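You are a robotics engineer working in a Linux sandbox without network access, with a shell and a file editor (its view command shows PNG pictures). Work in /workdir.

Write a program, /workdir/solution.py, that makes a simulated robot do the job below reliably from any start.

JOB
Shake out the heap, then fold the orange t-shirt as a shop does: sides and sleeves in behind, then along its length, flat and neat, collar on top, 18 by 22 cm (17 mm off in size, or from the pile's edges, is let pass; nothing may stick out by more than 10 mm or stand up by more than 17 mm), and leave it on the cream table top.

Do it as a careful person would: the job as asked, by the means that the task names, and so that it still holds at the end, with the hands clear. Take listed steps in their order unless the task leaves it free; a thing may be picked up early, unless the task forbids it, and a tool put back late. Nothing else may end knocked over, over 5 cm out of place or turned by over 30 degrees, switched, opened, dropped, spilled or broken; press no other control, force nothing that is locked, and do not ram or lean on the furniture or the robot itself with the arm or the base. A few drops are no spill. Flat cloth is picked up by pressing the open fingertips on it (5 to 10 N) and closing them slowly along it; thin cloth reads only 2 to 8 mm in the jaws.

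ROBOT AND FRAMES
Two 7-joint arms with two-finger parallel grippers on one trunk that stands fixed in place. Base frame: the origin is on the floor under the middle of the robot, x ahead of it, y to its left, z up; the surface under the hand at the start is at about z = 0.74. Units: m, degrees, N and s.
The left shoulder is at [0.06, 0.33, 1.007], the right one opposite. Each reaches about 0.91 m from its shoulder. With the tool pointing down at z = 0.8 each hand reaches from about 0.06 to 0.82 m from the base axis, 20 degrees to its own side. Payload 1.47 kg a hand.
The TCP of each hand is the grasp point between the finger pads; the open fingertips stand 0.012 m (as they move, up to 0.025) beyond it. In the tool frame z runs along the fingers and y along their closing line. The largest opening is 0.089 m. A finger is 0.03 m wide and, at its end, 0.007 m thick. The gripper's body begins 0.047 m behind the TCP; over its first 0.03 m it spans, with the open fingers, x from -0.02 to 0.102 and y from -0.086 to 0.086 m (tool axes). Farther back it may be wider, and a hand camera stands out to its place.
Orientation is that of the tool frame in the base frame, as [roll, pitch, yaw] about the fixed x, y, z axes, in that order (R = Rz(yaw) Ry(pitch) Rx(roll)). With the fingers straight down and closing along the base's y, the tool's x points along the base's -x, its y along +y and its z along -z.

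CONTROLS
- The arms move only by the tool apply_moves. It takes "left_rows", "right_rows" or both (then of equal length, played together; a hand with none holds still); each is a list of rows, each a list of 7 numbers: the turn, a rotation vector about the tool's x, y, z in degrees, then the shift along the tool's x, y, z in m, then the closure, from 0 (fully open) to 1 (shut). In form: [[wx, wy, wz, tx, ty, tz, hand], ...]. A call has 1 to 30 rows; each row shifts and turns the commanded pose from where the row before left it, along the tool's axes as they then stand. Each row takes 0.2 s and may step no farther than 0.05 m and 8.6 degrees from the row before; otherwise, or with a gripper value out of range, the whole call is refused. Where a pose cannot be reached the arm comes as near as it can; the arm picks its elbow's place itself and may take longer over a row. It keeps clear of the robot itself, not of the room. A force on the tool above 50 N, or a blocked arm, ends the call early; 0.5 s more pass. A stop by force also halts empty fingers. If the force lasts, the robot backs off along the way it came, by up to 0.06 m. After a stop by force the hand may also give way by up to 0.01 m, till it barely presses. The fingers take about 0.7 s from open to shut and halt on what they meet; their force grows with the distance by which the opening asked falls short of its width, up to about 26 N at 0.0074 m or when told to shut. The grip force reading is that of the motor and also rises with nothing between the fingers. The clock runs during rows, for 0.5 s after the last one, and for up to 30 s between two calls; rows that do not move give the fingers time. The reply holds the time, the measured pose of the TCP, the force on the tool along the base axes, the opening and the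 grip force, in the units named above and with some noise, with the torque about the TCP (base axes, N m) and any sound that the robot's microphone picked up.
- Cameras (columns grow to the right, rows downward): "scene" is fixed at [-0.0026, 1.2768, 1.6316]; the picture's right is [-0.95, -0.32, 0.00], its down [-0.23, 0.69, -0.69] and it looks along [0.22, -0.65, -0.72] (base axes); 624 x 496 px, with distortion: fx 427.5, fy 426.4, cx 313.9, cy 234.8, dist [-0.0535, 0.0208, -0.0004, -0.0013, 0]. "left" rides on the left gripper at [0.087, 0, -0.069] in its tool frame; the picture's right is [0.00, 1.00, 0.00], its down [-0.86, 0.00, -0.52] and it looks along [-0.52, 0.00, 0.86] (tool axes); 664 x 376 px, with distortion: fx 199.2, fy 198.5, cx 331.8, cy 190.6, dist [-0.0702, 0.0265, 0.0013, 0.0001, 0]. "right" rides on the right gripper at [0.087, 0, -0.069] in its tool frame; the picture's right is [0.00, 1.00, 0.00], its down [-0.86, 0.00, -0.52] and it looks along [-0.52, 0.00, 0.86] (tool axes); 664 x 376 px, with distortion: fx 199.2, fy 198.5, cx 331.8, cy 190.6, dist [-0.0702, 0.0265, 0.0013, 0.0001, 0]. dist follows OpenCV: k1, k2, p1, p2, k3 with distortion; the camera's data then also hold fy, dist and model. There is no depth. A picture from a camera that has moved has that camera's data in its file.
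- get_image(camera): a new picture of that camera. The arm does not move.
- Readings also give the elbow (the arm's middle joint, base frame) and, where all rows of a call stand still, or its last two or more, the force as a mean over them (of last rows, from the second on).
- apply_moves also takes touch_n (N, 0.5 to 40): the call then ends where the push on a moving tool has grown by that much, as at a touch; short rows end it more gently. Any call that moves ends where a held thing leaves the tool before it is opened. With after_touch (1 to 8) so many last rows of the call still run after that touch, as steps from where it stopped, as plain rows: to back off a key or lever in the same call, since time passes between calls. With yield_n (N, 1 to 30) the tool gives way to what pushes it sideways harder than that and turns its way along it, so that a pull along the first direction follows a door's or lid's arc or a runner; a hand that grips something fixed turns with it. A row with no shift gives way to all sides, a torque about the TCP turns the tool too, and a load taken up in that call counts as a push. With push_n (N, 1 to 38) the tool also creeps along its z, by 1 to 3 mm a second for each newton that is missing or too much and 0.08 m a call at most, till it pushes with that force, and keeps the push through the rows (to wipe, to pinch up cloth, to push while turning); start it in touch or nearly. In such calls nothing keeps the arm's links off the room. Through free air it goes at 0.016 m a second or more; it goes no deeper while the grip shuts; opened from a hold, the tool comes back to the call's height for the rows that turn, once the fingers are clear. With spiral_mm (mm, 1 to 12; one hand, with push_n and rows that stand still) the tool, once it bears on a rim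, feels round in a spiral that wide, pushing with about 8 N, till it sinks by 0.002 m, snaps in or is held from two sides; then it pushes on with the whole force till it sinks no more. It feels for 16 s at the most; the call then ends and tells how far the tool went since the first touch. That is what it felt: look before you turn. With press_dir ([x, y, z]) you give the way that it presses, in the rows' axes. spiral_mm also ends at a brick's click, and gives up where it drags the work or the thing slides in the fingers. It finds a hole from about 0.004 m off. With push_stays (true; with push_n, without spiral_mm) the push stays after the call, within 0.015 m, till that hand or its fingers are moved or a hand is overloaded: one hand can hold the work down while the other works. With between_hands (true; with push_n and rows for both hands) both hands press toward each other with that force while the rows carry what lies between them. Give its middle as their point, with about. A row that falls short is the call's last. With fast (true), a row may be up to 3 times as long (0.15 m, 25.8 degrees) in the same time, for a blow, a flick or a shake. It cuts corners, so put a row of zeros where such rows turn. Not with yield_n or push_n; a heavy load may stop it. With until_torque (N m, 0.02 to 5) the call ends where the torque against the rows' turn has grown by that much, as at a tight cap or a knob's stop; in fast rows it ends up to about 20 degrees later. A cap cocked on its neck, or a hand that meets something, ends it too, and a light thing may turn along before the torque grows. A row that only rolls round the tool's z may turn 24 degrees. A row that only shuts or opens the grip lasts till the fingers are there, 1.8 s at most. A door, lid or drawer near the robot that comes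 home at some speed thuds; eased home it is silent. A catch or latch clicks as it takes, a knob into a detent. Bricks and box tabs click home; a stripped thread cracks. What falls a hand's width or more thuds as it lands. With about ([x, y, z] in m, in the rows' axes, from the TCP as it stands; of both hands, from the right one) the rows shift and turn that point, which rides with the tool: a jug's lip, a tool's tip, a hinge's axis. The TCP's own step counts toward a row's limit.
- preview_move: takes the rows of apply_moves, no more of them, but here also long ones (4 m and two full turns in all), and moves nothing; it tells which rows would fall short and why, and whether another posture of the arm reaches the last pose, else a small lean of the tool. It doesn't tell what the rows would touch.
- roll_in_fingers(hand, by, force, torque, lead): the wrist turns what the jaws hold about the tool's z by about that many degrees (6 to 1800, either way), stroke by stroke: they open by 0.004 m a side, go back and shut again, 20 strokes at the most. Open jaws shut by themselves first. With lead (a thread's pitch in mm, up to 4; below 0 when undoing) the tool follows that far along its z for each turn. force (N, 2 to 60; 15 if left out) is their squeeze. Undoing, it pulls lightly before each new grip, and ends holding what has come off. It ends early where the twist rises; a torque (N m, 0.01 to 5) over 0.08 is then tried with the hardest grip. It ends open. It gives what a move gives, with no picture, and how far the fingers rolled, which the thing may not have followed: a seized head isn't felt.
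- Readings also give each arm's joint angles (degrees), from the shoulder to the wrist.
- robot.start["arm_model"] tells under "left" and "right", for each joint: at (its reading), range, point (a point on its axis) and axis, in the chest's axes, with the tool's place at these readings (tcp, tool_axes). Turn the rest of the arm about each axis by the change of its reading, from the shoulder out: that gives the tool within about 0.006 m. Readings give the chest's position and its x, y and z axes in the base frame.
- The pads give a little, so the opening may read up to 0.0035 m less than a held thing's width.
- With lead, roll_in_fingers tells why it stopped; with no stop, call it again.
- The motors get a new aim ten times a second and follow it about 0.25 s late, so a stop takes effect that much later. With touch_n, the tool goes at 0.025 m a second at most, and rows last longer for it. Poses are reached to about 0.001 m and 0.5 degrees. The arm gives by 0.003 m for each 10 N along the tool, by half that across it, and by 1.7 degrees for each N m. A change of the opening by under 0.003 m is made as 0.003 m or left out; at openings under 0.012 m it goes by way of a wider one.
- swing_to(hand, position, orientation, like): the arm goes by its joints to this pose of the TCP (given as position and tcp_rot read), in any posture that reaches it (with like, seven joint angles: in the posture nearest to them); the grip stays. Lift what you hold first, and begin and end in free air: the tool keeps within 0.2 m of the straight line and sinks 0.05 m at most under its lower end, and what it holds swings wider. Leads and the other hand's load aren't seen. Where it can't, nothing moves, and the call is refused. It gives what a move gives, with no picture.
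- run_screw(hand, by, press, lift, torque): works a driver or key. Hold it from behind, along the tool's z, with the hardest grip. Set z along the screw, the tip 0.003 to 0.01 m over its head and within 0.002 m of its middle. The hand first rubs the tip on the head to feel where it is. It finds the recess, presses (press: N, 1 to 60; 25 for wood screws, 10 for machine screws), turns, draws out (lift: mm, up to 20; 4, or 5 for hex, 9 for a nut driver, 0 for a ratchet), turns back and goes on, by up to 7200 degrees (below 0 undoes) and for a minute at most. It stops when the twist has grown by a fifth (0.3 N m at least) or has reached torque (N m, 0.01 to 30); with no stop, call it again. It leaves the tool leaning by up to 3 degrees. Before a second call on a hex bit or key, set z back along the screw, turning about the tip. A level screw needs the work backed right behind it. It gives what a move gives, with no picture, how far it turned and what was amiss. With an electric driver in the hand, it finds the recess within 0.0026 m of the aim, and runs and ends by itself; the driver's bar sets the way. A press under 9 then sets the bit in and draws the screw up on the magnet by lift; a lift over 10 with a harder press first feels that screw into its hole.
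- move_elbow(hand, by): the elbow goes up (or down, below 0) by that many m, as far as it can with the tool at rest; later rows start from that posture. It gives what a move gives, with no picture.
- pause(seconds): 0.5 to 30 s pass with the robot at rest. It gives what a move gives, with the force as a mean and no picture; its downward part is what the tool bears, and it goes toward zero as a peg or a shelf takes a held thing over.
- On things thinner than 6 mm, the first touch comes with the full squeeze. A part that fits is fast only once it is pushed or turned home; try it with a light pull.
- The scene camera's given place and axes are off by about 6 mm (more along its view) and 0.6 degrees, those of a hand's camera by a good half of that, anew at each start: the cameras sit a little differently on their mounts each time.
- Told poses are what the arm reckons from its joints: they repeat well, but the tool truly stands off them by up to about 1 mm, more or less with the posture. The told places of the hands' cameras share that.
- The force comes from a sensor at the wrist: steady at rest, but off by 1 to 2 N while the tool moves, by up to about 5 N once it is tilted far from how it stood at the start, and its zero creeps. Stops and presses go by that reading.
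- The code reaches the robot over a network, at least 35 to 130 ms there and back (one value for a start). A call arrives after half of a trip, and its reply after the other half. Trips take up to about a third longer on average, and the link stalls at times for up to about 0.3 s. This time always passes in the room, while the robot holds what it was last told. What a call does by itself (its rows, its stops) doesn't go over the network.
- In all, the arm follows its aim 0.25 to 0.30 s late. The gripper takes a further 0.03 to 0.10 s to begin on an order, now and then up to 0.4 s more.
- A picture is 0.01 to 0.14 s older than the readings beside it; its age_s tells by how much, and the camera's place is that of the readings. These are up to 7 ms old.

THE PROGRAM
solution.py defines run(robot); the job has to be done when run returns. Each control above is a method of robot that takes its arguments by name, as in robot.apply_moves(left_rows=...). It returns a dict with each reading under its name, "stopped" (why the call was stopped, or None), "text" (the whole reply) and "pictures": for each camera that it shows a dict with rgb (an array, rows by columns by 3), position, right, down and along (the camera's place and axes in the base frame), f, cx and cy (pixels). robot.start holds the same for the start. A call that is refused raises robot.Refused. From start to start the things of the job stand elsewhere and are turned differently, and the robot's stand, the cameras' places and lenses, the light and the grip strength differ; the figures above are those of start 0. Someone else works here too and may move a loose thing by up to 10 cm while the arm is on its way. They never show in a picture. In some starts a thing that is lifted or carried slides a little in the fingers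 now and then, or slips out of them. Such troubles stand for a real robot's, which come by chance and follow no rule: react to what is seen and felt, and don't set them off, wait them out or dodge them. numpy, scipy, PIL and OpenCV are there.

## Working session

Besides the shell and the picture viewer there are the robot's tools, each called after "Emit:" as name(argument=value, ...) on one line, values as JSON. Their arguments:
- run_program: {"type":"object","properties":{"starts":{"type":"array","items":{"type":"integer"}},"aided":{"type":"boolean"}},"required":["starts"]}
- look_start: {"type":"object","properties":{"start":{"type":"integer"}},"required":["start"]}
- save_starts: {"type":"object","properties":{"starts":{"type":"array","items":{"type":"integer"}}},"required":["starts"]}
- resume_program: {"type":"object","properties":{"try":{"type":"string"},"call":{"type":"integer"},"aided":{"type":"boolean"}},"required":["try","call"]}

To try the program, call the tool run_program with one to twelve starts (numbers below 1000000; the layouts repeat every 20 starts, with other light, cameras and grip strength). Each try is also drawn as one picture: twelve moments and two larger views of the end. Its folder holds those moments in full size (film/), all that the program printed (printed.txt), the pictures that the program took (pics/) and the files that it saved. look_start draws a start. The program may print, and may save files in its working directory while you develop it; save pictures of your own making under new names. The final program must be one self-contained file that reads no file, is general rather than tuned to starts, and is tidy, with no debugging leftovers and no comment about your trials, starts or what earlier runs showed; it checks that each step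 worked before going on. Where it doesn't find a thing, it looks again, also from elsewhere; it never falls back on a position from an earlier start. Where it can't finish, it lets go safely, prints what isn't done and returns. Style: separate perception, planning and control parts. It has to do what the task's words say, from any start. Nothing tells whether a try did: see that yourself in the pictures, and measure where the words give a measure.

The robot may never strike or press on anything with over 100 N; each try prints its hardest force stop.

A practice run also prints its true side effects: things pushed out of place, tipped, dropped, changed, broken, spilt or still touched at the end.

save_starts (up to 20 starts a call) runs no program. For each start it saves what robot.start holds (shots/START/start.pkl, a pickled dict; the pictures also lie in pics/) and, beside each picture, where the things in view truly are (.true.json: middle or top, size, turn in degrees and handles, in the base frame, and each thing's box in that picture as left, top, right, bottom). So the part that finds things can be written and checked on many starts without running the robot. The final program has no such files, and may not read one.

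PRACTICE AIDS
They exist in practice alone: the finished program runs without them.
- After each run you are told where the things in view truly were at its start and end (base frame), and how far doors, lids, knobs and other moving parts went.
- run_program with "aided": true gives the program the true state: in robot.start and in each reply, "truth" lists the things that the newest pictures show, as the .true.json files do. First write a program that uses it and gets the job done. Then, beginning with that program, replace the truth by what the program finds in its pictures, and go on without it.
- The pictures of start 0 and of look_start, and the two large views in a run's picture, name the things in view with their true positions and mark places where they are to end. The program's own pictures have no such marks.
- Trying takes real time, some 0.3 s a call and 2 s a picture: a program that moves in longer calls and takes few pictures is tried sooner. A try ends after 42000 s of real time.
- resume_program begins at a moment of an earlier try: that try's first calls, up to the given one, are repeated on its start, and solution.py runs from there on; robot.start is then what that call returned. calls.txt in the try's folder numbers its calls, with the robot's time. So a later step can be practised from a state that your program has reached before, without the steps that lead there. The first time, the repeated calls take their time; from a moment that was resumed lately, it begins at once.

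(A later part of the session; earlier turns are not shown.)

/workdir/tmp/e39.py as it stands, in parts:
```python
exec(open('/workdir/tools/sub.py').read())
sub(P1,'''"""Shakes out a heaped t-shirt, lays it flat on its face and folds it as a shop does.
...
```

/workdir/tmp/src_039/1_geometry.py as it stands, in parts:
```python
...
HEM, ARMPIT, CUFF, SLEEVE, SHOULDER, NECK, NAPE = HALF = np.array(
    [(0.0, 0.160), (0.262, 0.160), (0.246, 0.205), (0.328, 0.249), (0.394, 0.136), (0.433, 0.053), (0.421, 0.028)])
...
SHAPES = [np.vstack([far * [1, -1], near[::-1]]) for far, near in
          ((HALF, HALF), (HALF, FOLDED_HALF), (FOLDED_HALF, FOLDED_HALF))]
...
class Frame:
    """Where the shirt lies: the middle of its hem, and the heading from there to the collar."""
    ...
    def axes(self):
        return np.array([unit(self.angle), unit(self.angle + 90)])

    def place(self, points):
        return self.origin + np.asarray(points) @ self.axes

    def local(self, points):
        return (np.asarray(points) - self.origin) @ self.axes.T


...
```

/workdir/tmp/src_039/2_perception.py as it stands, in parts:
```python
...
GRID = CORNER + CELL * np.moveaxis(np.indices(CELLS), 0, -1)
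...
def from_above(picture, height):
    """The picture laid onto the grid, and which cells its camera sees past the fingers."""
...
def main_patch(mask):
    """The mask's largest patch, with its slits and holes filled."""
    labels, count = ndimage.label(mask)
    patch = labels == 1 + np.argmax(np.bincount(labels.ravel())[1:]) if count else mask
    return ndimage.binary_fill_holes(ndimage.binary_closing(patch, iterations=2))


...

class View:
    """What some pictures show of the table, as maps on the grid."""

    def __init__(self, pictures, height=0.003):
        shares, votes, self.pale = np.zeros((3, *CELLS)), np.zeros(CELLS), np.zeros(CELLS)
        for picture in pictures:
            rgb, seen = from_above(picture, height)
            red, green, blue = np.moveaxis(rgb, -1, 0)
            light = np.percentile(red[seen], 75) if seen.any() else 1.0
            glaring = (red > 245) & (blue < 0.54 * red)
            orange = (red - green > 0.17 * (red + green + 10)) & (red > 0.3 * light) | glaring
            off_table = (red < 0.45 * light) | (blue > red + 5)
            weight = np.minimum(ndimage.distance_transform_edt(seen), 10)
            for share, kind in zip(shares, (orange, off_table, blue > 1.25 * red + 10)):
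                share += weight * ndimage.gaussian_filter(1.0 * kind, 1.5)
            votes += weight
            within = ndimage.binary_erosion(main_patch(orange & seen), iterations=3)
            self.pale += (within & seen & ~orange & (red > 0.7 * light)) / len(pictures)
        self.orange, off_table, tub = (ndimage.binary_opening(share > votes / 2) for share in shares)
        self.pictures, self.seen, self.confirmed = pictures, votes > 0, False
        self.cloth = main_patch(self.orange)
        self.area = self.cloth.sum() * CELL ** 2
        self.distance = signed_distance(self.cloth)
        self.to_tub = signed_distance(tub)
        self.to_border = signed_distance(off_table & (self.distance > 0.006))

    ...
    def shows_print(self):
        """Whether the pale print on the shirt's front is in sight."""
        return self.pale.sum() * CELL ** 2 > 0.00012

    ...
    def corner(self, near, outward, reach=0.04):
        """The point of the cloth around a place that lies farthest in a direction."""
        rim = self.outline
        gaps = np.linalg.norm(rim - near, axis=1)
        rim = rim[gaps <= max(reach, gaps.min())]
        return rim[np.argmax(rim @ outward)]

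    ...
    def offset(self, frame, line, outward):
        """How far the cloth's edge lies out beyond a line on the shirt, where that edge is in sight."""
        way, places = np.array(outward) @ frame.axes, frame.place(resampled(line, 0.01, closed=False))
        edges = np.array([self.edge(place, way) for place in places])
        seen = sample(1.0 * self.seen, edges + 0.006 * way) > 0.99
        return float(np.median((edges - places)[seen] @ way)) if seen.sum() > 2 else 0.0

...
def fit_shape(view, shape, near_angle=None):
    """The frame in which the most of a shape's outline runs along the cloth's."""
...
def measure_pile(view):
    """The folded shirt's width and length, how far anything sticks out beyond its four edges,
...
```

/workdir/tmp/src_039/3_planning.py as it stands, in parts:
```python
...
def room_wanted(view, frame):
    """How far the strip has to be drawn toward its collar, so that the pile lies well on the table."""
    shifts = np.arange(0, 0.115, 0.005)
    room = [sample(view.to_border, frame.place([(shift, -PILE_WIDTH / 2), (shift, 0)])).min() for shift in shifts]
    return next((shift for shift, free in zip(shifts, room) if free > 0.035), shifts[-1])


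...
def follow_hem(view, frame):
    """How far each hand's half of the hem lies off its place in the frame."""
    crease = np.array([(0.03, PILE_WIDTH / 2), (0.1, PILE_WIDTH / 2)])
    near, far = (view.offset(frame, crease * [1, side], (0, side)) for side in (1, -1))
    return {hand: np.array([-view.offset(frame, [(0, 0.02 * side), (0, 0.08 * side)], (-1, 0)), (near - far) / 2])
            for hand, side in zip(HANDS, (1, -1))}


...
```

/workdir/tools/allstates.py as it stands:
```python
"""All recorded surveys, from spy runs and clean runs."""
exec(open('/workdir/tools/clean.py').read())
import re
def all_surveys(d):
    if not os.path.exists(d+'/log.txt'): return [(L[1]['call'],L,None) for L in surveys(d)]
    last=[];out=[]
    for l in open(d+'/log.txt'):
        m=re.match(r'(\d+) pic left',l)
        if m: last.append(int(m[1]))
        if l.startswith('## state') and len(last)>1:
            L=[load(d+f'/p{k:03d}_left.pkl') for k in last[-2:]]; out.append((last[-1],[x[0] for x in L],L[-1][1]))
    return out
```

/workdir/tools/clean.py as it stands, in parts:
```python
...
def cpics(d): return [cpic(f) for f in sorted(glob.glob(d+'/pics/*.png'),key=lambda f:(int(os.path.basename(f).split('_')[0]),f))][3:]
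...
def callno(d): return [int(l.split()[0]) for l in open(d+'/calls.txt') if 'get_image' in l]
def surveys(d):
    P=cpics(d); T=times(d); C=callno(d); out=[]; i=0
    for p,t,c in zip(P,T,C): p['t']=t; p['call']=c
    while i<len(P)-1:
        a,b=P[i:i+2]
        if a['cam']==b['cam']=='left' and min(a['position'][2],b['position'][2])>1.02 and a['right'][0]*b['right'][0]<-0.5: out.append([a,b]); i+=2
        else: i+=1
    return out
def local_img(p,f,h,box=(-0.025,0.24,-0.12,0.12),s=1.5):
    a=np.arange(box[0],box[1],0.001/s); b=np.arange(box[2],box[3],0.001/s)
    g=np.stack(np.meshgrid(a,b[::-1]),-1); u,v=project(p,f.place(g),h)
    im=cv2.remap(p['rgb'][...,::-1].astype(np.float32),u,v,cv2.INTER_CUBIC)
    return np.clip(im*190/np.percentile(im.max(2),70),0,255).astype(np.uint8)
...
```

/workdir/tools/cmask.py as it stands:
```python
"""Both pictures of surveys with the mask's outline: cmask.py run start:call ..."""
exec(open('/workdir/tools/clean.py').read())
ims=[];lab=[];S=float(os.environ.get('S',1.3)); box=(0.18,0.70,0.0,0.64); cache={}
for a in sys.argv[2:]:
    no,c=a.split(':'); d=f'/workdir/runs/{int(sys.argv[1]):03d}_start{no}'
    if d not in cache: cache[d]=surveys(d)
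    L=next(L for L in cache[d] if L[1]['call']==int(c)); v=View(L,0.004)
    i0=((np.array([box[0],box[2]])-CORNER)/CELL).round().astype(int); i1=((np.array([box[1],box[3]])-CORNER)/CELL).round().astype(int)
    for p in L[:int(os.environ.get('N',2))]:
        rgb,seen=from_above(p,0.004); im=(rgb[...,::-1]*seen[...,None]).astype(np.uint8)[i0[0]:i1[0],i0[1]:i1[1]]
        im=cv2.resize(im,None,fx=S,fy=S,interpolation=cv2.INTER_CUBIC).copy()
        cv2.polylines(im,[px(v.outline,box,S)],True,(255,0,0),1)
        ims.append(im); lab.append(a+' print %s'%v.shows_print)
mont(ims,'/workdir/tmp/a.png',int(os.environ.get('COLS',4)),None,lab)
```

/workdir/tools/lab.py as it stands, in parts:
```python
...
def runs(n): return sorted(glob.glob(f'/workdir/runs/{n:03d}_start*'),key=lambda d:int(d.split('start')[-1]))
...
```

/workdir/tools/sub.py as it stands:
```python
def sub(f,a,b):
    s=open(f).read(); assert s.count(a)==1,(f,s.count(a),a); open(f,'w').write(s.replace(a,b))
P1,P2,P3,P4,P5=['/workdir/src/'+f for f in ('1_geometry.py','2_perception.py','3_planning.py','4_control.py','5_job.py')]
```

View /workdir/tmp/a.png

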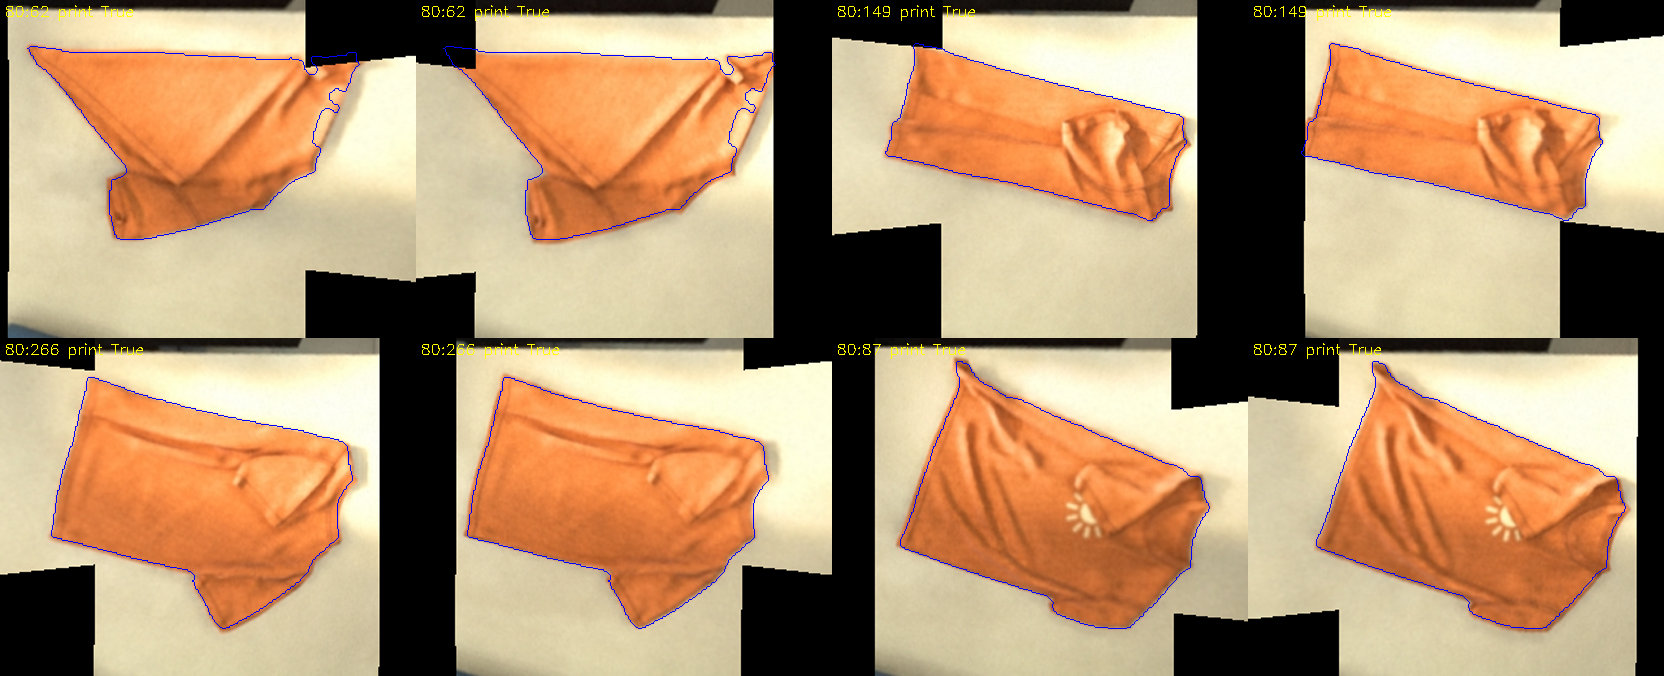

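```bash
cd /workdir; cat > tmp/e1.py <<'E'
exec(open('/workdir/tools/sub.py').read())
sub(P2,'''class View:
    """What some pictures show of the table, as maps on the grid."""
''','''def colours(rgb, seen):
    """Which cells are orange, pale, unlike the table, and blue like the tub. Where glare clips the red,
    the green tells cloth from print, measured against the table's tint."""
    red, green, blue = np.moveaxis(rgb, -1, 0)
    light = np.percentile(red[seen], 75) if seen.any() else 1.0
    orange = (red - green > 0.17 * (red + green + 10)) & (red > 0.3 * light)
    pale, clipped = seen & ~orange & (red > 0.7 * light), red > 245
    table = pale & ~clipped
    tint = min(np.median(green[table] / red[table]), 0.97) if table.any() else 0.9
    return (orange | clipped & (green < 228 * tint), pale & ~(clipped & (green < 248 * tint)),
            (red < 0.45 * light) | (blue > red + 5), blue > 1.25 * red + 10)


class View:
    """What some pictures show of the table, as maps on the grid."""
''')
sub(P2,'''            red, green, blue = np.moveaxis(rgb, -1, 0)
            light = np.percentile(red[seen], 75) if seen.any() else 1.0
            glaring = (red > 245) & (blue < 0.54 * red)
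            orange = (red - green > 0.17 * (red + green + 10)) & (red > 0.3 * light) | glaring
            off_table = (red < 0.45 * light) | (blue > red + 5)
            weight = np.minimum(ndimage.distance_transform_edt(seen), 10)
            for share, kind in zip(shares, (orange, off_table, blue > 1.25 * red + 10)):
                share += weight * ndimage.gaussian_filter(1.0 * kind, 1.5)
            votes += weight
            within = ndimage.binary_erosion(main_patch(orange & seen), iterations=3)
            self.pale += (within & seen & ~orange & (red > 0.7 * light)) / len(pictures)
''','''            orange, pale, off_table, tub = colours(rgb, seen)
            weight = np.minimum(ndimage.distance_transform_edt(seen), 10)
            for share, kind in zip(shares, (orange, off_table, tub)):
                share += weight * ndimage.gaussian_filter(1.0 * kind, 1.5)
            votes += weight
            self.pale += (pale & ndimage.binary_erosion(main_patch(orange & seen), iterations=3)) / len(pictures)
''')
E
python3 tmp/e1.py
cat > tmp/t44.py <<'E'
exec(open('/workdir/tools/allstates.py').read())
from multiprocessing import Pool
old={}
for f in sorted(glob.glob('/workdir/tmp/src_039/[12]_*.py')): exec(open(f).read(),old)
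def one(d):
    out=[]
    for n,A,t in all_surveys(d):
        sat=max((np.asarray(p['rgb'])[...,0]>245).mean() for p in A)
        if sat<0.003: continue
        a=old['View'](A); b=View(A)
        tints=[]
        for p in A:
            rgb,seen=from_above(p,0.003); red,green,_=np.moveaxis(rgb,-1,0); light=np.percentile(red[seen],75)
            tb=seen&~((red-green>0.17*(red+green+10)))&(red>0.7*light)&(red<=245); tints.append(np.median(green[tb]/red[tb]) if tb.any() else -1)
        out.append(f"{d[14:17]}/{d.split('start')[-1]}@{n} sat {sat:.2f} tint {tints[0]:.2f} {tints[1]:.2f} area {1e4*a.area:.0f} {1e4*(b.area-a.area):+.0f} pale {a.pale.sum()*4:.0f} -> {b.pale.sum()*4:.0f} {'CHANGED' if a.shows_print!=b.shows_print else ''}")
    return out
with Pool(2) as p: R=sum(p.map(one,runs(32)+runs(34)+runs(35)+runs(38)+runs(39)),[])
print('\n'.join(R))
E
time python3 tmp/t44.py
```

```text
032/2@40 sat 0.01 tint 0.95 0.95 area 1058 +0 pale 0 -> 0 
032/2@57 sat 0.01 tint 0.95 0.95 area 1118 +0 pale 2072 -> 2062 
032/2@71 sat 0.02 tint 0.95 0.95 area 1042 +0 pale 0 -> 0 
032/4@84 sat 0.01 tint 0.93 0.93 area 1153 +0 pale 1610 -> 1420 
032/5@37 sat 0.01 tint 0.93 0.93 area 1057 +0 pale 0 -> 0 
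032/5@86 sat 0.01 tint 0.93 0.93 area 1089 +0 pale 0 -> 0 
032/15@6 sat 0.00 tint 0.96 0.96 area 295 +0 pale 10 -> 10 
032/15@33 sat 0.00 tint 0.96 0.96 area 1076 +1 pale 2070 -> 1368 
032/15@58 sat 0.02 tint 0.96 0.96 area 926 +0 pale 0 -> 0 
032/15@93 sat 0.00 tint 0.96 0.95 area 1139 +0 pale 0 -> 0 
034/25@6 sat 0.11 tint 0.92 0.93 area 285 +0 pale 0 -> 0 
034/25@36 sat 0.14 tint 0.93 0.92 area 1028 +2 pale 0 -> 0 
034/25@53 sat 0.18 tint 0.92 0.91 area 1093 +4 pale 1364 -> 884 
034/25@67 sat 0.12 tint 0.92 0.92 area 1081 +5 pale 0 -> 0 
034/25@83 sat 0.14 tint 0.93 0.92 area 762 +2 pale 0 -> 0 
034/25@94 sat 0.26 tint 0.93 0.91 area 744 +4 pale 0 -> 0 
034/25@111 sat 0.13 tint 0.92 0.92 area 1095 +5 pale 0 -> 0 
034/25@131 sat 0.23 tint 0.91 0.92 area 755 +5 pale 0 -> 0 
034/25@142 sat 0.20 tint 0.94 0.92 area 732 +3 pale 0 -> 0 
034/25@156 sat 0.06 tint 0.93 0.92 area 1092 +1 pale 0 -> 0 
034/25@174 sat 0.15 tint 0.91 0.92 area 747 +1 pale 0 -> 0 
034/25@185 sat 0.13 tint 0.93 0.92 area 721 +1 pale 0 -> 0 
034/25@210 sat 0.22 tint 0.91 0.93 area 1092 +8 pale 0 -> 0 
034/25@226 sat 0.23 tint 0.91 0.92 area 756 +4 pale 0 -> 0 
034/25@235 sat 0.18 tint 0.93 0.92 area 726 +2 pale 0 -> 0 
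034/25@249 sat 0.17 tint 0.92 0.93 area 1091 +6 pale 0 -> 0 
034/25@267 sat 0.12 tint 0.93 0.92 area 757 +1 pale 0 -> 0 
034/25@278 sat 0.14 tint 0.93 0.93 area 731 +1 pale 0 -> 0 
034/25@298 sat 0.02 tint 0.93 0.93 area 1100 +0 pale 0 -> 0 
034/25@314 sat 0.18 tint 0.91 0.93 area 758 +1 pale 0 -> 0 
034/25@323 sat 0.15 tint 0.93 0.92 area 730 +1 pale 0 -> 0 
034/25@334 sat 0.14 tint 0.92 0.93 area 693 +2 pale 0 -> 0 
034/25@353 sat 0.22 tint 0.91 0.93 area 959 +8 pale 0 -> 0 
034/25@381 sat 0.16 tint 0.92 0.93 area 854 +4 pale 4 -> 4 
034/27@6 sat 0.06 tint 0.90 0.90 area 298 +0 pale 0 -> 0 
034/27@32 sat 0.06 tint 0.90 0.90 area 1126 +3 pale 1806 -> 1326 
034/27@60 sat 0.04 tint 0.90 0.90 area 884 +3 pale 0 -> 0 
034/27@77 sat 0.03 tint 0.90 0.90 area 1106 +3 pale 1740 -> 1188 
034/27@95 sat 0.07 tint 0.90 0.90 area 1076 +3 pale 0 -> 0 
034/27@109 sat 0.04 tint 0.90 0.90 area 728 +1 pale 0 -> 0 
034/27@123 sat 0.07 tint 0.90 0.90 area 1127 +4 pale 0 -> 0 
034/27@139 sat 0.08 tint 0.90 0.90 area 750 +2 pale 0 -> 0 
034/27@150 sat 0.07 tint 0.90 0.90 area 730 +2 pale 0 -> 0 
034/27@180 sat 0.04 tint 0.90 0.90 area 760 +2 pale 0 -> 0 
034/27@191 sat 0.05 tint 0.90 0.90 area 719 +2 pale 0 -> 0 
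034/27@205 sat 0.07 tint 0.90 0.90 area 1111 +4 pale 0 -> 0 
034/27@221 sat 0.12 tint 0.90 0.90 area 762 +2 pale 0 -> 0 
034/27@232 sat 0.08 tint 0.90 0.91 area 744 +3 pale 0 -> 0 
034/27@246 sat 0.12 tint 0.90 0.91 area 1143 +4 pale 0 -> 0 
034/27@262 sat 0.08 tint 0.90 0.90 area 771 +3 pale 0 -> 0 
034/27@273 sat 0.06 tint 0.90 0.90 area 726 +2 pale 0 -> 0 
034/27@293 sat 0.09 tint 0.90 0.90 area 1137 +4 pale 0 -> 0 
034/27@307 sat 0.08 tint 0.90 0.90 area 771 +3 pale 0 -> 0 
034/27@316 sat 0.07 tint 0.90 0.90 area 725 +3 pale 0 -> 0 
034/27@330 sat 0.11 tint 0.90 0.91 area 1102 +3 pale 0 -> 0 
034/27@346 sat 0.09 tint 0.90 0.90 area 770 +2 pale 0 -> 0 
034/27@357 sat 0.10 tint 0.90 0.91 area 744 +3 pale 0 -> 0 
034/27@371 sat 0.01 tint 0.90 0.90 area 1143 +1 pale 0 -> 0 
034/27@387 sat 0.00 tint 0.90 0.90 area 786 +0 pale 0 -> 0 
034/27@398 sat 0.08 tint 0.90 0.91 area 750 +4 pale 0 -> 0 
034/33@8 sat 0.05 tint 0.87 0.87 area 306 +0 pale 0 -> 0 
034/33@37 sat 0.03 tint 0.86 0.87 area 1130 +1 pale 1654 -> 1336 
034/33@58 sat 0.04 tint 0.86 0.87 area 982 +2 pale 0 -> 0 
034/33@75 sat 0.03 tint 0.87 0.87 area 1075 +1 pale 1018 -> 1016 
034/33@89 sat 0.02 tint 0.87 0.87 area 1102 +0 pale 0 -> 0 
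034/33@106 sat 0.04 tint 0.87 0.87 area 1176 +1 pale 1110 -> 1110 
034/33@120 sat 0.03 tint 0.86 0.87 area 1054 +1 pale 0 -> 0 
034/33@134 sat 0.01 tint 0.87 0.87 area 1083 +0 pale 0 -> 0 
034/33@151 sat 0.03 tint 0.87 0.87 area 1173 +0 pale 1302 -> 1302 
034/33@167 sat 0.01 tint 0.87 0.87 area 1010 +1 pale 0 -> 0 
034/33@197 sat 0.01 tint 0.87 0.86 area 864 +1 pale 58 -> 20 
034/33@234 sat 0.01 tint 0.86 0.86 area 853 +2 pale 0 -> 0 
034/33@258 sat 0.05 tint 0.87 0.86 area 972 +2 pale 0 -> 0 
034/34@117 sat 0.01 tint 0.89 0.89 area 406 +0 pale 1938 -> 1758 
035/43@7 sat 0.01 tint 0.94 0.94 area 289 +0 pale 0 -> 0 
035/43@39 sat 0.02 tint 0.94 0.94 area 910 +0 pale 0 -> 0 
035/43@61 sat 0.01 tint 0.94 0.93 area 1107 +0 pale 1218 -> 1218 
035/43@79 sat 0.02 tint 0.93 0.94 area 1102 +0 pale 0 -> 0 
035/43@93 sat 0.01 tint 0.94 0.94 area 747 +0 pale 0 -> 0 
035/43@102 sat 0.05 tint 0.93 0.93 area 749 +4 pale 0 -> 0 
035/43@128 sat 0.04 tint 0.92 0.92 area 397 +2 pale 2514 -> 2512 
035/43@153 sat 0.01 tint 0.94 0.94 area 504 +0 pale 1460 -> 1460 
035/48@8 sat 0.11 tint 0.98 0.97 area 280 +1 pale 0 -> 10 
035/48@40 sat 0.11 tint 0.97 0.98 area 1008 +12 pale 0 -> 2 
035/48@57 sat 0.08 tint 0.97 0.98 area 964 +9 pale 306 -> 44 CHANGED
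035/48@73 sat 0.10 tint 0.98 0.97 area 1096 +5 pale 0 -> 0 
035/48@87 sat 0.10 tint 0.98 0.97 area 746 +11 pale 0 -> 4 
035/48@96 sat 0.14 tint 0.98 0.98 area 746 +3 pale 0 -> 0 
035/48@123 sat 0.11 tint 0.97 0.98 area 909 +8 pale 0 -> 0 
035/50@8 sat 0.00 tint 0.93 0.93 area 303 +0 pale 0 -> 0 
035/50@43 sat 0.05 tint 0.93 0.93 area 1118 +0 pale 0 -> 0 
035/50@60 sat 0.03 tint 0.92 0.93 area 1175 +1 pale 1938 -> 1450 
035/50@76 sat 0.00 tint 0.93 0.93 area 1119 +0 pale 0 -> 0 
035/50@90 sat 0.01 tint 0.93 0.93 area 729 +0 pale 0 -> 0 
035/50@125 sat 0.03 tint 0.94 0.94 area 396 +0 pale 2874 -> 2102 
035/50@151 sat 0.03 tint 0.93 0.93 area 507 +0 pale 2026 -> 1864 
035/53@150 sat 0.01 tint 0.94 0.94 area 398 +0 pale 2504 -> 1966 
035/54@119 sat 0.02 tint 0.88 0.88 area 381 +0 pale 2100 -> 1914 
035/55@93 sat 0.01 tint 0.94 0.94 area 1076 +0 pale 1054 -> 886 
038/60@40 sat 0.01 tint 0.90 0.91 area 1158 +0 pale 1924 -> 1778 
038/60@70 sat 0.02 tint 0.90 0.91 area 915 +0 pale 0 -> 0 
038/60@154 sat 0.01 tint 0.90 0.90 area 390 +0 pale 2218 -> 1974 
038/60@172 sat 0.08 tint 0.90 0.90 area 396 +0 pale 2326 -> 2312 
038/62@129 sat 0.00 tint 0.91 0.91 area 428 +0 pale 2758 -> 2414 
038/69@45 sat 0.05 tint 0.93 0.92 area 1007 +0 pale 0 -> 0 
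038/69@103 sat 0.04 tint 0.94 0.94 area 754 +0 pale 0 -> 0 
038/69@129 sat 0.19 tint 0.93 0.94 area 406 +1 pale 2512 -> 2078 
038/75@9 sat 0.02 tint 0.91 0.91 area 286 +0 pale 0 -> 0 
038/75@39 sat 0.03 tint 0.90 0.91 area 1078 +0 pale 1768 -> 1096 
038/75@71 sat 0.02 tint 0.91 0.91 area 847 +0 pale 0 -> 0 
038/75@88 sat 0.02 tint 0.91 0.90 area 995 +0 pale 1480 -> 1236 
038/75@106 sat 0.11 tint 0.90 0.91 area 1077 +2 pale 0 -> 0 
038/75@120 sat 0.06 tint 0.90 0.91 area 741 +0 pale 0 -> 0 
038/75@129 sat 0.11 tint 0.91 0.92 area 746 +0 pale 0 -> 0 
038/75@155 sat 0.03 tint 0.92 0.92 area 383 +0 pale 2388 -> 1514 
038/75@171 sat 0.00 tint 0.92 0.92 area 390 +0 pale 2564 -> 2164 
038/78@62 sat 0.04 tint 0.91 0.91 area 915 +0 pale 0 -> 0 
039/80@7 sat 0.10 tint 0.95 0.95 area 292 +0 pale 0 -> 0 
039/80@42 sat 0.14 tint 0.95 0.95 area 1095 +52 pale 1830 -> 2258 
039/80@62 sat 0.08 tint 0.95 0.95 area 923 +21 pale 1712 -> 18 CHANGED
039/80@70 sat 0.07 tint 0.95 0.94 area 934 +17 pale 984 -> 20 CHANGED
039/80@87 sat 0.07 tint 0.95 0.95 area 1138 +9 pale 1174 -> 482 
039/80@105 sat 0.09 tint 0.95 0.95 area 1088 +7 pale 112 -> 2 
039/80@119 sat 0.12 tint 0.95 0.95 area 702 +7 pale 88 -> 0 
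039/80@133 sat 0.15 tint 0.95 0.95 area 1123 +9 pale 16 -> 0 
039/80@149 sat 0.13 tint 0.95 0.95 area 740 +9 pale 1226 -> 140 
039/80@162 sat 0.11 tint 0.95 0.95 area 735 +8 pale 466 -> 6 CHANGED
039/80@190 sat 0.09 tint 0.95 0.95 area 974 +19 pale 388 -> 0 CHANGED
039/80@194 sat 0.10 tint 0.95 0.95 area 983 +20 pale 168 -> 4 CHANGED
039/80@226 sat 0.08 tint 0.95 0.95 area 946 +9 pale 850 -> 0 CHANGED
039/80@230 sat 0.06 tint 0.95 0.95 area 940 +4 pale 660 -> 2 CHANGED
039/80@252 sat 0.10 tint 0.95 0.95 area 1242 +8 pale 2226 -> 1462 
039/80@266 sat 0.10 tint 0.95 0.95 area 1105 +9 pale 276 -> 0 CHANGED
039/80@280 sat 0.13 tint 0.95 0.95 area 1060 +10 pale 680 -> 38 CHANGED
039/80@312 sat 0.09 tint 0.95 0.95 area 1021 +28 pale 3546 -> 220 
039/80@316 sat 0.08 tint 0.95 0.95 area 1039 +21 pale 3118 -> 136 
039/80@333 sat 0.12 tint 0.95 0.95 area 1132 +11 pale 1448 -> 494 
039/80@347 sat 0.10 tint 0.95 0.95 area 1090 +7 pale 576 -> 26 CHANGED
039/80@361 sat 0.09 tint 0.95 0.95 area 1075 +9 pale 898 -> 70 CHANGED
039/80@396 sat 0.09 tint 0.95 0.95 area 981 +28 pale 1230 -> 62 CHANGED
039/80@400 sat 0.16 tint 0.95 0.95 area 973 +45 pale 2502 -> 42 CHANGED
039/80@417 sat 0.09 tint 0.95 0.95 area 1098 +11 pale 1668 -> 488 
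039/80@431 sat 0.14 tint 0.95 0.95 area 1108 +9 pale 548 -> 0 CHANGED
039/80@445 sat 0.10 tint 0.95 0.95 area 1045 +8 pale 444 -> 10 CHANGED
039/80@477 sat 0.08 tint 0.95 0.95 area 1078 +16 pale 3680 -> 176 
039/80@481 sat 0.11 tint 0.95 0.95 area 1075 +9 pale 3610 -> 566 
039/80@498 sat 0.10 tint 0.95 0.95 area 1196 +10 pale 2050 -> 1290 
039/80@512 sat 0.10 tint 0.95 0.95 area 1133 +6 pale 456 -> 2 CHANGED
039/80@526 sat 0.14 tint 0.95 0.95 area 1095 +9 pale 528 -> 24 CHANGED
039/80@560 sat 0.10 tint 0.95 0.95 area 1003 +39 pale 690 -> 308 
039/80@564 sat 0.13 tint 0.95 0.95 area 1027 +25 pale 2620 -> 48 CHANGED
039/80@581 sat 0.09 tint 0.95 0.95 area 1170 +10 pale 1542 -> 1006 
039/85@40 sat 0.01 tint 0.96 0.96 area 1052 +0 pale 0 -> 0 
039/85@44 sat 0.02 tint 0.96 0.96 area 1048 +0 pale 0 -> 0 
039/85@115 sat 0.02 tint 0.96 0.96 area 1151 +0 pale 0 -> 0 
039/85@159 sat 0.01 tint 0.96 0.96 area 403 +0 pale 2976 -> 2692 
039/87@43 sat 0.01 tint 0.94 0.94 area 914 +0 pale 0 -> 0 
039/87@65 sat 0.02 tint 0.94 0.94 area 1045 +0 pale 1224 -> 858 
039/87@83 sat 0.07 tint 0.94 0.94 area 941 +1 pale 0 -> 0 
039/87@117 sat 0.01 tint 0.94 0.94 area 1132 +0 pale 2620 -> 2088 
039/87@138 sat 0.18 tint 0.93 0.94 area 1186 +5 pale 0 -> 0 
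039/87@155 sat 0.00 tint 0.94 0.94 area 1125 +0 pale 1918 -> 1768 
039/87@169 sat 0.04 tint 0.94 0.94 area 1110 +1 pale 0 -> 0 
039/87@243 sat 0.00 tint 0.95 0.94 area 816 +0 pale 0 -> 0 
039/87@271 sat 0.07 tint 0.95 0.94 area 712 +1 pale 940 -> 484 
039/87@299 sat 0.03 tint 0.94 0.95 area 917 +0 pale 1228 -> 964 
039/87@332 sat 0.01 tint 0.95 0.94 area 733 +1 pale 530 -> 324 
039/87@354 sat 0.05 tint 0.95 0.96 area 428 +0 pale 40 -> 40 
039/87@360 sat 0.04 tint 0.93 0.94 area 435 +0 pale 288 -> 256 
039/87@394 sat 0.01 tint 0.95 0.94 area 615 +0 pale 996 -> 932 
039/87@411 sat 0.04 tint 0.95 0.94 area 614 +0 pale 1010 -> 832 
039/87@439 sat 0.01 tint 0.94 0.95 area 900 +0 pale 0 -> 0 
039/87@447 sat 0.03 tint 0.94 0.94 area 898 +0 pale 0 -> 0 
039/87@468 sat 0.02 tint 0.94 0.94 area 1083 +0 pale 1736 -> 1380 
039/87@486 sat 0.02 tint 0.94 0.94 area 1069 +0 pale 0 -> 0 
039/87@500 sat 0.01 tint 0.95 0.94 area 731 +0 pale 0 -> 0 
039/87@528 sat 0.07 tint 0.96 0.95 area 402 +0 pale 2758 -> 2288 
039/87@538 sat 0.05 tint 0.96 0.95 area 404 +0 pale 2788 -> 2104 
real	1m37.838s
user	2m19.032s
sys	0m4.490s
```

```bash
cd /workdir; N=1 COLS=4 python3 tools/cmask.py 39 80:280 80:149 80:361 80:445 80:526 80:312 80:481 80:560 80:333 80:42 80:581 80:512
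```

```text
(no output)
```

View /workdir/tmp/a.png

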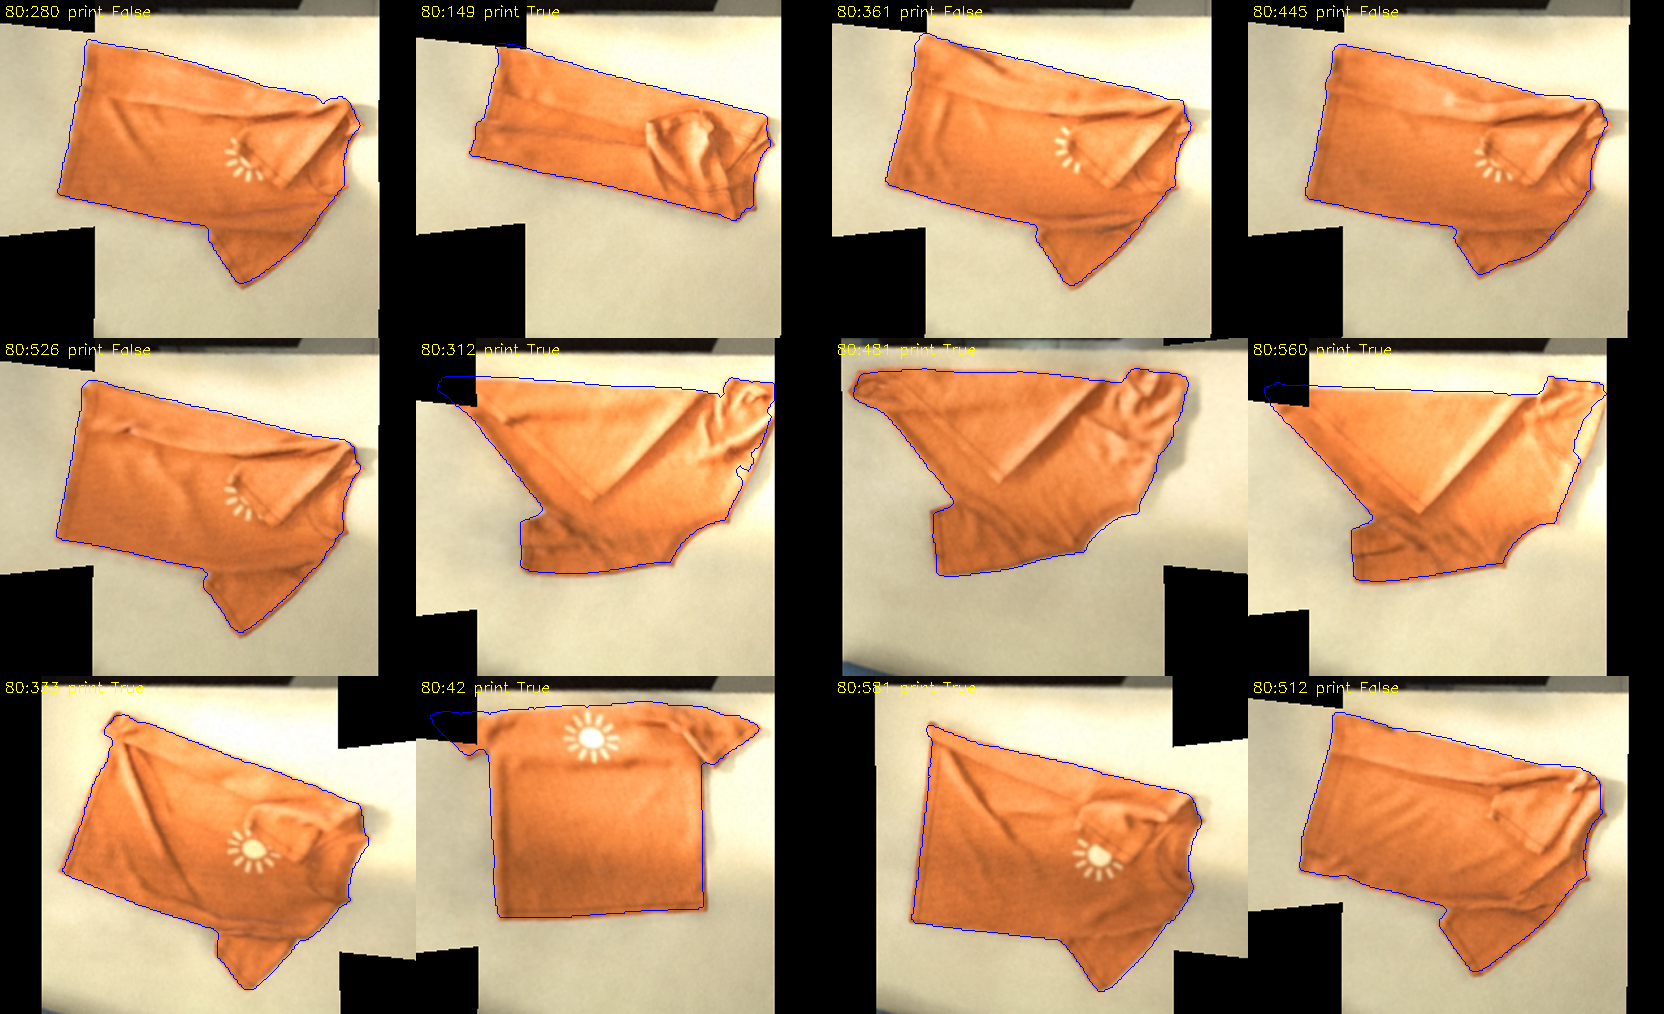

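```bash
cd /workdir; cat > tmp/e2.py <<'E'
exec(open('/workdir/tools/sub.py').read())
sub(P2,'CELL ** 2 > 0.00012','CELL ** 2 > 0.00018')
E
python3 tmp/e2.py
cat > tmp/t45.py <<'E'
exec(open('/workdir/tools/allstates.py').read())
from multiprocessing import Pool
old={}
for f in sorted(glob.glob('/workdir/tmp/src_039/[12]_*.py')): exec(open(f).read(),old)
def one(d):
    out=[]
    for n,A,t in all_surveys(d):
        if A[0]['position'][2]>1.1: continue
        a=old['View'](A,0.018); b=View(A,0.018)
        if not a.shows_print: continue
        out.append(f"{d[14:17]}/{d.split('start')[-1]}@{n} {np.round(1000*np.array(old['measure_pile'](a)))} {np.round(1000*(np.array(measure_pile(b))-old['measure_pile'](a)),1)}")
    return out
with Pool(2) as p: R=sum(p.map(one,runs(35)+runs(38)+runs(39)),[])
print('\n'.join(R))
E
time python3 tmp/t45.py; ls runs/039_start88 runs/039_start88/pics | head -120 | tr '\n' ' '; cat runs/039_start88/printed.txt
```

```text
035/41@142 [187. 213.   6.  10.] [0. 0. 0. 0.]
035/43@128 [181. 212.   5.   9.] [1.2 0.7 0.2 0.8]
035/45@129 [185. 219.   9.  14.] [ 0.   0.   0.  -0.6]
035/47@149 [176. 214.   8.   9.] [ 0.   0.   0.  -0.1]
035/50@125 [181. 214.   5.  11.] [ 0.   0.   0.  -0.5]
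035/53@150 [187. 211.  10.   6.] [ 0.   0.   0.  -0.1]
035/54@119 [197. 205.  20.  -8.] [ 0.   0.   0.  -0.3]
035/57@125 [218. 221.  15.  12.] [0. 0. 0. 0.]
038/60@154 [178. 210.   5.  14.] [ 0.   0.   0.  -0.5]
038/60@172 [178. 212.   3.  19.] [0.4 0.  0.4 0. ]
038/62@129 [190. 217.   4.  20.] [ 0.   0.   0.  -0.1]
038/64@150 [180. 214.   4.  20.] [0. 0. 0. 0.]
038/65@132 [187. 209.   4.  14.] [0. 0. 0. 0.]
038/65@146 [185. 213.   3.  19.] [0. 0. 0. 0.]
038/66@128 [182. 207.   6.   6.] [0. 0. 0. 0.]
038/69@129 [183. 215.   5.  22.] [ 0.1 -0.1 -0.  -0.5]
038/71@151 [175. 210.   3.  12.] [0. 0. 0. 0.]
038/71@167 [177. 212.   3.  16.] [0. 0. 0. 0.]
038/75@155 [179. 208.   6.   9.] [0.  0.  0.  0.1]
038/75@171 [179. 210.   4.  15.] [ 0.   0.   0.  -0.3]
038/78@146 [178. 208.   6.  10.] [ 0.   0.   0.  -0.7]
038/78@162 [179. 208.   3.  12.] [ 0.   0.   0.  -0.3]
038/79@129 [177. 205.   7.   4.] [0. 0. 0. 0.]
039/81@143 [177. 211.  10.   7.] [0. 0. 0. 0.]
039/81@335 [189. 208.   5.   4.] [0. 0. 0. 0.]
039/81@349 [189. 208.   3.   6.] [0. 0. 0. 0.]
039/82@151 [183. 214.   7.  11.] [0. 0. 0. 0.]
039/82@165 [183. 213.   6.  11.] [0. 0. 0. 0.]
039/83@178 [183. 210.   8.  12.] [0. 0. 0. 0.]
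039/83@192 [183. 210.   6.  13.] [0. 0. 0. 0.]
039/84@252 [180. 204.   8.  -2.] [0. 0. 0. 0.]
039/84@262 [181. 205.   8.  -1.] [0. 0. 0. 0.]
039/85@159 [183. 210.   4.   8.] [ 0.   0.   0.  -0.5]
039/85@169 [184. 210.   4.   8.] [0. 0. 0. 0.]
039/86@141 [182. 205.   2.   3.] [0. 0. 0. 0.]
039/86@155 [184. 205.   3.   4.] [0. 0. 0. 0.]
039/87@215 [198. 207.   4.   6.] [ 0.   0.   0.  -0.4]
039/87@528 [183. 211.   4.  18.] [ 0.   0.   0.  -1.1]
039/87@538 [182. 212.   3.  18.] [ 0.   0.5  0.6 -1.4]
039/88@122 [188. 223.   7.  28.] [0. 0. 0. 0.]
039/88@278 [191. 225.   7.  33.] [0. 0. 0. 0.]
039/88@475 [186. 218.   3.  22.] [0. 0. 0. 0.]
039/88@489 [187. 219.   3.  23.] [0. 0. 0. 0.]
039/89@294 [180. 210.  13.   1.] [0. 0. 0. 0.]
039/89@424 [181. 213.   5.  15.] [0. 0. 0. 0.]
039/89@438 [182. 214.   5.  17.] [0. 0. 0. 0.]
039/90@140 [180. 209.   8.  12.] [0. 0. 0. 0.]
039/90@152 [182. 207.   5.  10.] [0. 0. 0. 0.]
039/91@115 [179. 205.   6.   5.] [0. 0. 0. 0.]
039/91@129 [180. 207.   6.   6.] [0. 0. 0. 0.]
runs/039_start88: calls.txt film film.png pics printed.txt solution.py  runs/039_start88/pics: 000_left.json 000_left.png 000_right.json 000_right.png 000_scene.json 000_scene.png 001_scene.json 001_scene.png 006_left.json 006_left.png 008_left.json 008_left.png 011_left.json 011_left.png 023_right.json 023_right.png 025_right.json 025_right.png 045_left.json 045_left.png 047_left.json 047_left.png 049_left.json 049_left.png 052_left.json 052_left.png 056_left.json 056_left.png 057_right.json 057_right.png 076_left.json 076_left.png 079_left.json 079_left.png 082_left.json 082_left.png 083_right.json 083_right.png 094_left.json 094_left.png 096_left.json 096_left.png 100_left.json 100_left.png 101_right.json 101_right.png 110_left.json 110_left.png 115_left.json 115_left.png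 125_left.json 125_left.png 127_left.json 127_left.png 134_left.json 134_left.png 135_right.json 135_right.png 140_left.json 140_left.png 141_right.json 141_right.png 146_left.json 146_left.png 149_left.json 149_left.png 151_left.json 151_left.png 161_right.json 161_right.png 164_right.json 164_right.png 183_left.json 183_left.png 185_left.json 185_left.png 189_left.json 189_left.png 194_left.json 194_left.png 196_left.json 196_left.png 206_right.json 206_right.png 212_right.json 212_right.png 226_left.json 226_left.png 229_left.json 229_left.png 231_left.json 231_left.png 235_left.json 235_left.png 238_left.json 238_left.png 239_right.json 239_right.png 256_left.json 256_left.png 258_left.json 258_left.png 261_left.json 261_left.png 262_right.json 262_right.png 271_left.json 271_left.png 275_left.json 275_left.png 279_left.json Starting over: the collar lies 28 mm short of the pile's edge.
Starting over: the collar lies 33 mm short of the pile's edge.
Not done: the collar lies 23 mm short of the pile's edge.
real	0m31.573s
user	0m47.048s
sys	0m3.124s
```

```bash
cd /workdir; cat > tmp/t46.py <<'E'
exec(open('/workdir/tools/clean.py').read())
ims=[];lab=[]
for d in runs(39):
    no=d.split('start')[-1]
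    P=cpics(d); C=callno(d)
    for p,c in zip(P,C): p['call']=c
    Ss=surveys(d)
    for A,B in zip(Ss,Ss[1:]):
        if B[0]['position'][2]>1.1: continue
        mid=[p for p in P if A[1]['call']<p['call']<B[0]['call']]
        if len(mid)!=4: continue
        v=View(A,0.005); f=fit_shape(v,SHAPES[2],81); b=View(B,0.018)
        if not b.shows_print: continue
        back=room_wanted(v,f); f2=Frame(f.place([back,0]),f.angle)
        for p in mid[2:]: p['opening']=0.004
        m=View(mid[2:],0.006); sh=follow_hem(m,f2)
        col=[1000*f.local(v.corner(f.place(NECK*[1,s]),f.axes[0],0.02))[0] for s in (1,-1)]
        hem=[-1000*v.offset(f,[(0,0.02*s),(0,0.08*s)],(-1,0)) for s in (1,-1)]
        pr=1000*f2.local(np.tensordot(b.pale,GRID,2)/b.pale.sum())
        loc=1000*f2.local(b.outline)
        print(no,B[1]['call'],'back %3.0f'%(1000*back),'collar',np.round(col),'hem',np.round(hem),'shift',np.round(1000*sh['left']),np.round(1000*sh['right']),'pile',np.round(1000*np.array(measure_pile(b))),'ends %.0f %.0f'%(loc[:,0].min(),loc[:,0].max()),'print',pr.round())
        if no in sys.argv[1:]:
            ims+=[local_img(A[0],f,0.005,(-0.04,0.46,-0.12,0.12),1.0)]+[local_img(p,f2,0.006,(-0.05,0.25,-0.12,0.12),1.0) for p in mid[2:]]+[local_img(B[0],f2,0.018,(-0.05,0.25,-0.12,0.12),1.0)]
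            for im in ims[-3:]: cv2.line(im,(50,0),(50,240),(255,0,0),1)
            lab+=[no,'L','R','pile']
rows=[np.hstack(ims[k:k+4]) for k in range(0,len(ims),4)]
cv2.imwrite('/workdir/tmp/a.png',np.vstack(rows))
E
python3 tmp/t46.py 88 86 91
```

```text
81 143 back   0 collar [436. 429.] hem [ 0. -7.] shift [ 3. -0.] [-2. -0.] pile [177. 211.  10.   7.] ends -3 208 print [153.   3.]
81 335 back   0 collar [435. 431.] hem [ 3. -0.] shift [ 7. -1.] [ 3. -1.] pile [189. 208.   5.   4.] ends -24 195 print [137.  -2.]
82 151 back   0 collar [433. 439.] hem [-5. -0.] shift [-1. -2.] [ 8. -2.] pile [183. 214.   7.  11.] ends -2 216 print [161.  16.]
83 178 back   5 collar [434. 431.] hem [-2. -5.] shift [-3. -3.] [-9. -3.] pile [183. 210.   8.  12.] ends -17 203 print [150.  -7.]
84 252 back  60 collar [432. 426.] hem [ 6. -3.] shift [-1.  5.] [-8.  5.] pile [180. 204.   8.  -2.] ends -35 186 print [121.  -5.]
85 159 back 105 collar [430. 432.] hem [26.  7.] shift [-14.  13.] [-12.  13.] pile [183. 210.   4.   8.] ends -2 208 print [156.  18.]
86 141 back  10 collar [434. 433.] hem [-1. -4.] shift [-9.  1.] [-11.   1.] pile [182. 205.   2.   3.] ends -4 204 print [151.   9.]
87 215 back 110 collar [431. 429.] hem [15. 19.] shift [-0.  8.] [-10.   8.] pile [198. 207.   4.   5.] ends -22 199 print [141.  -0.]
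87 528 back 105 collar [429. 430.] hem [17. 16.] shift [-8.  5.] [-19.   5.] pile [183. 211.   4.  17.] ends -25 193 print [148.  13.]
88 122 back   5 collar [441. 433.] hem [-1. -9.] shift [0. 2.] [-6.  2.] pile [188. 223.   7.  28.] ends -12 217 print [170.   9.]
88 278 back   5 collar [437. 431.] hem [  2. -11.] shift [ 6. -0.] [-2. -0.] pile [191. 225.   7.  33.] ends -22 212 print [167.   2.]
88 475 back   5 collar [440. 435.] hem [-3. -8.] shift [2. 1.] [2. 1.] pile [186. 218.   3.  22.] ends 0 222 print [176.   8.]
89 294 back  10 collar [434. 426.] hem [3. 2.] shift [-4.  1.] [-5.  1.] pile [180. 210.  13.   1.] ends -28 196 print [130.   3.]
89 424 back  10 collar [432. 425.] hem [ 6. -1.] shift [ 3. -4.] [-3. -4.] pile [181. 213.   5.  15.] ends -17 201 print [151.  -4.]
90 140 back  10 collar [431. 427.] hem [ 3. -2.] shift [-3. -1.] [-8. -1.] pile [180. 209.   8.  12.] ends -12 199 print [151.  13.]
91 115 back   5 collar [431. 431.] hem [ 1. -7.] shift [-0.  0.] [-6.  0.] pile [179. 205.   6.   5.] ends -10 202 print [149.  -2.]
```

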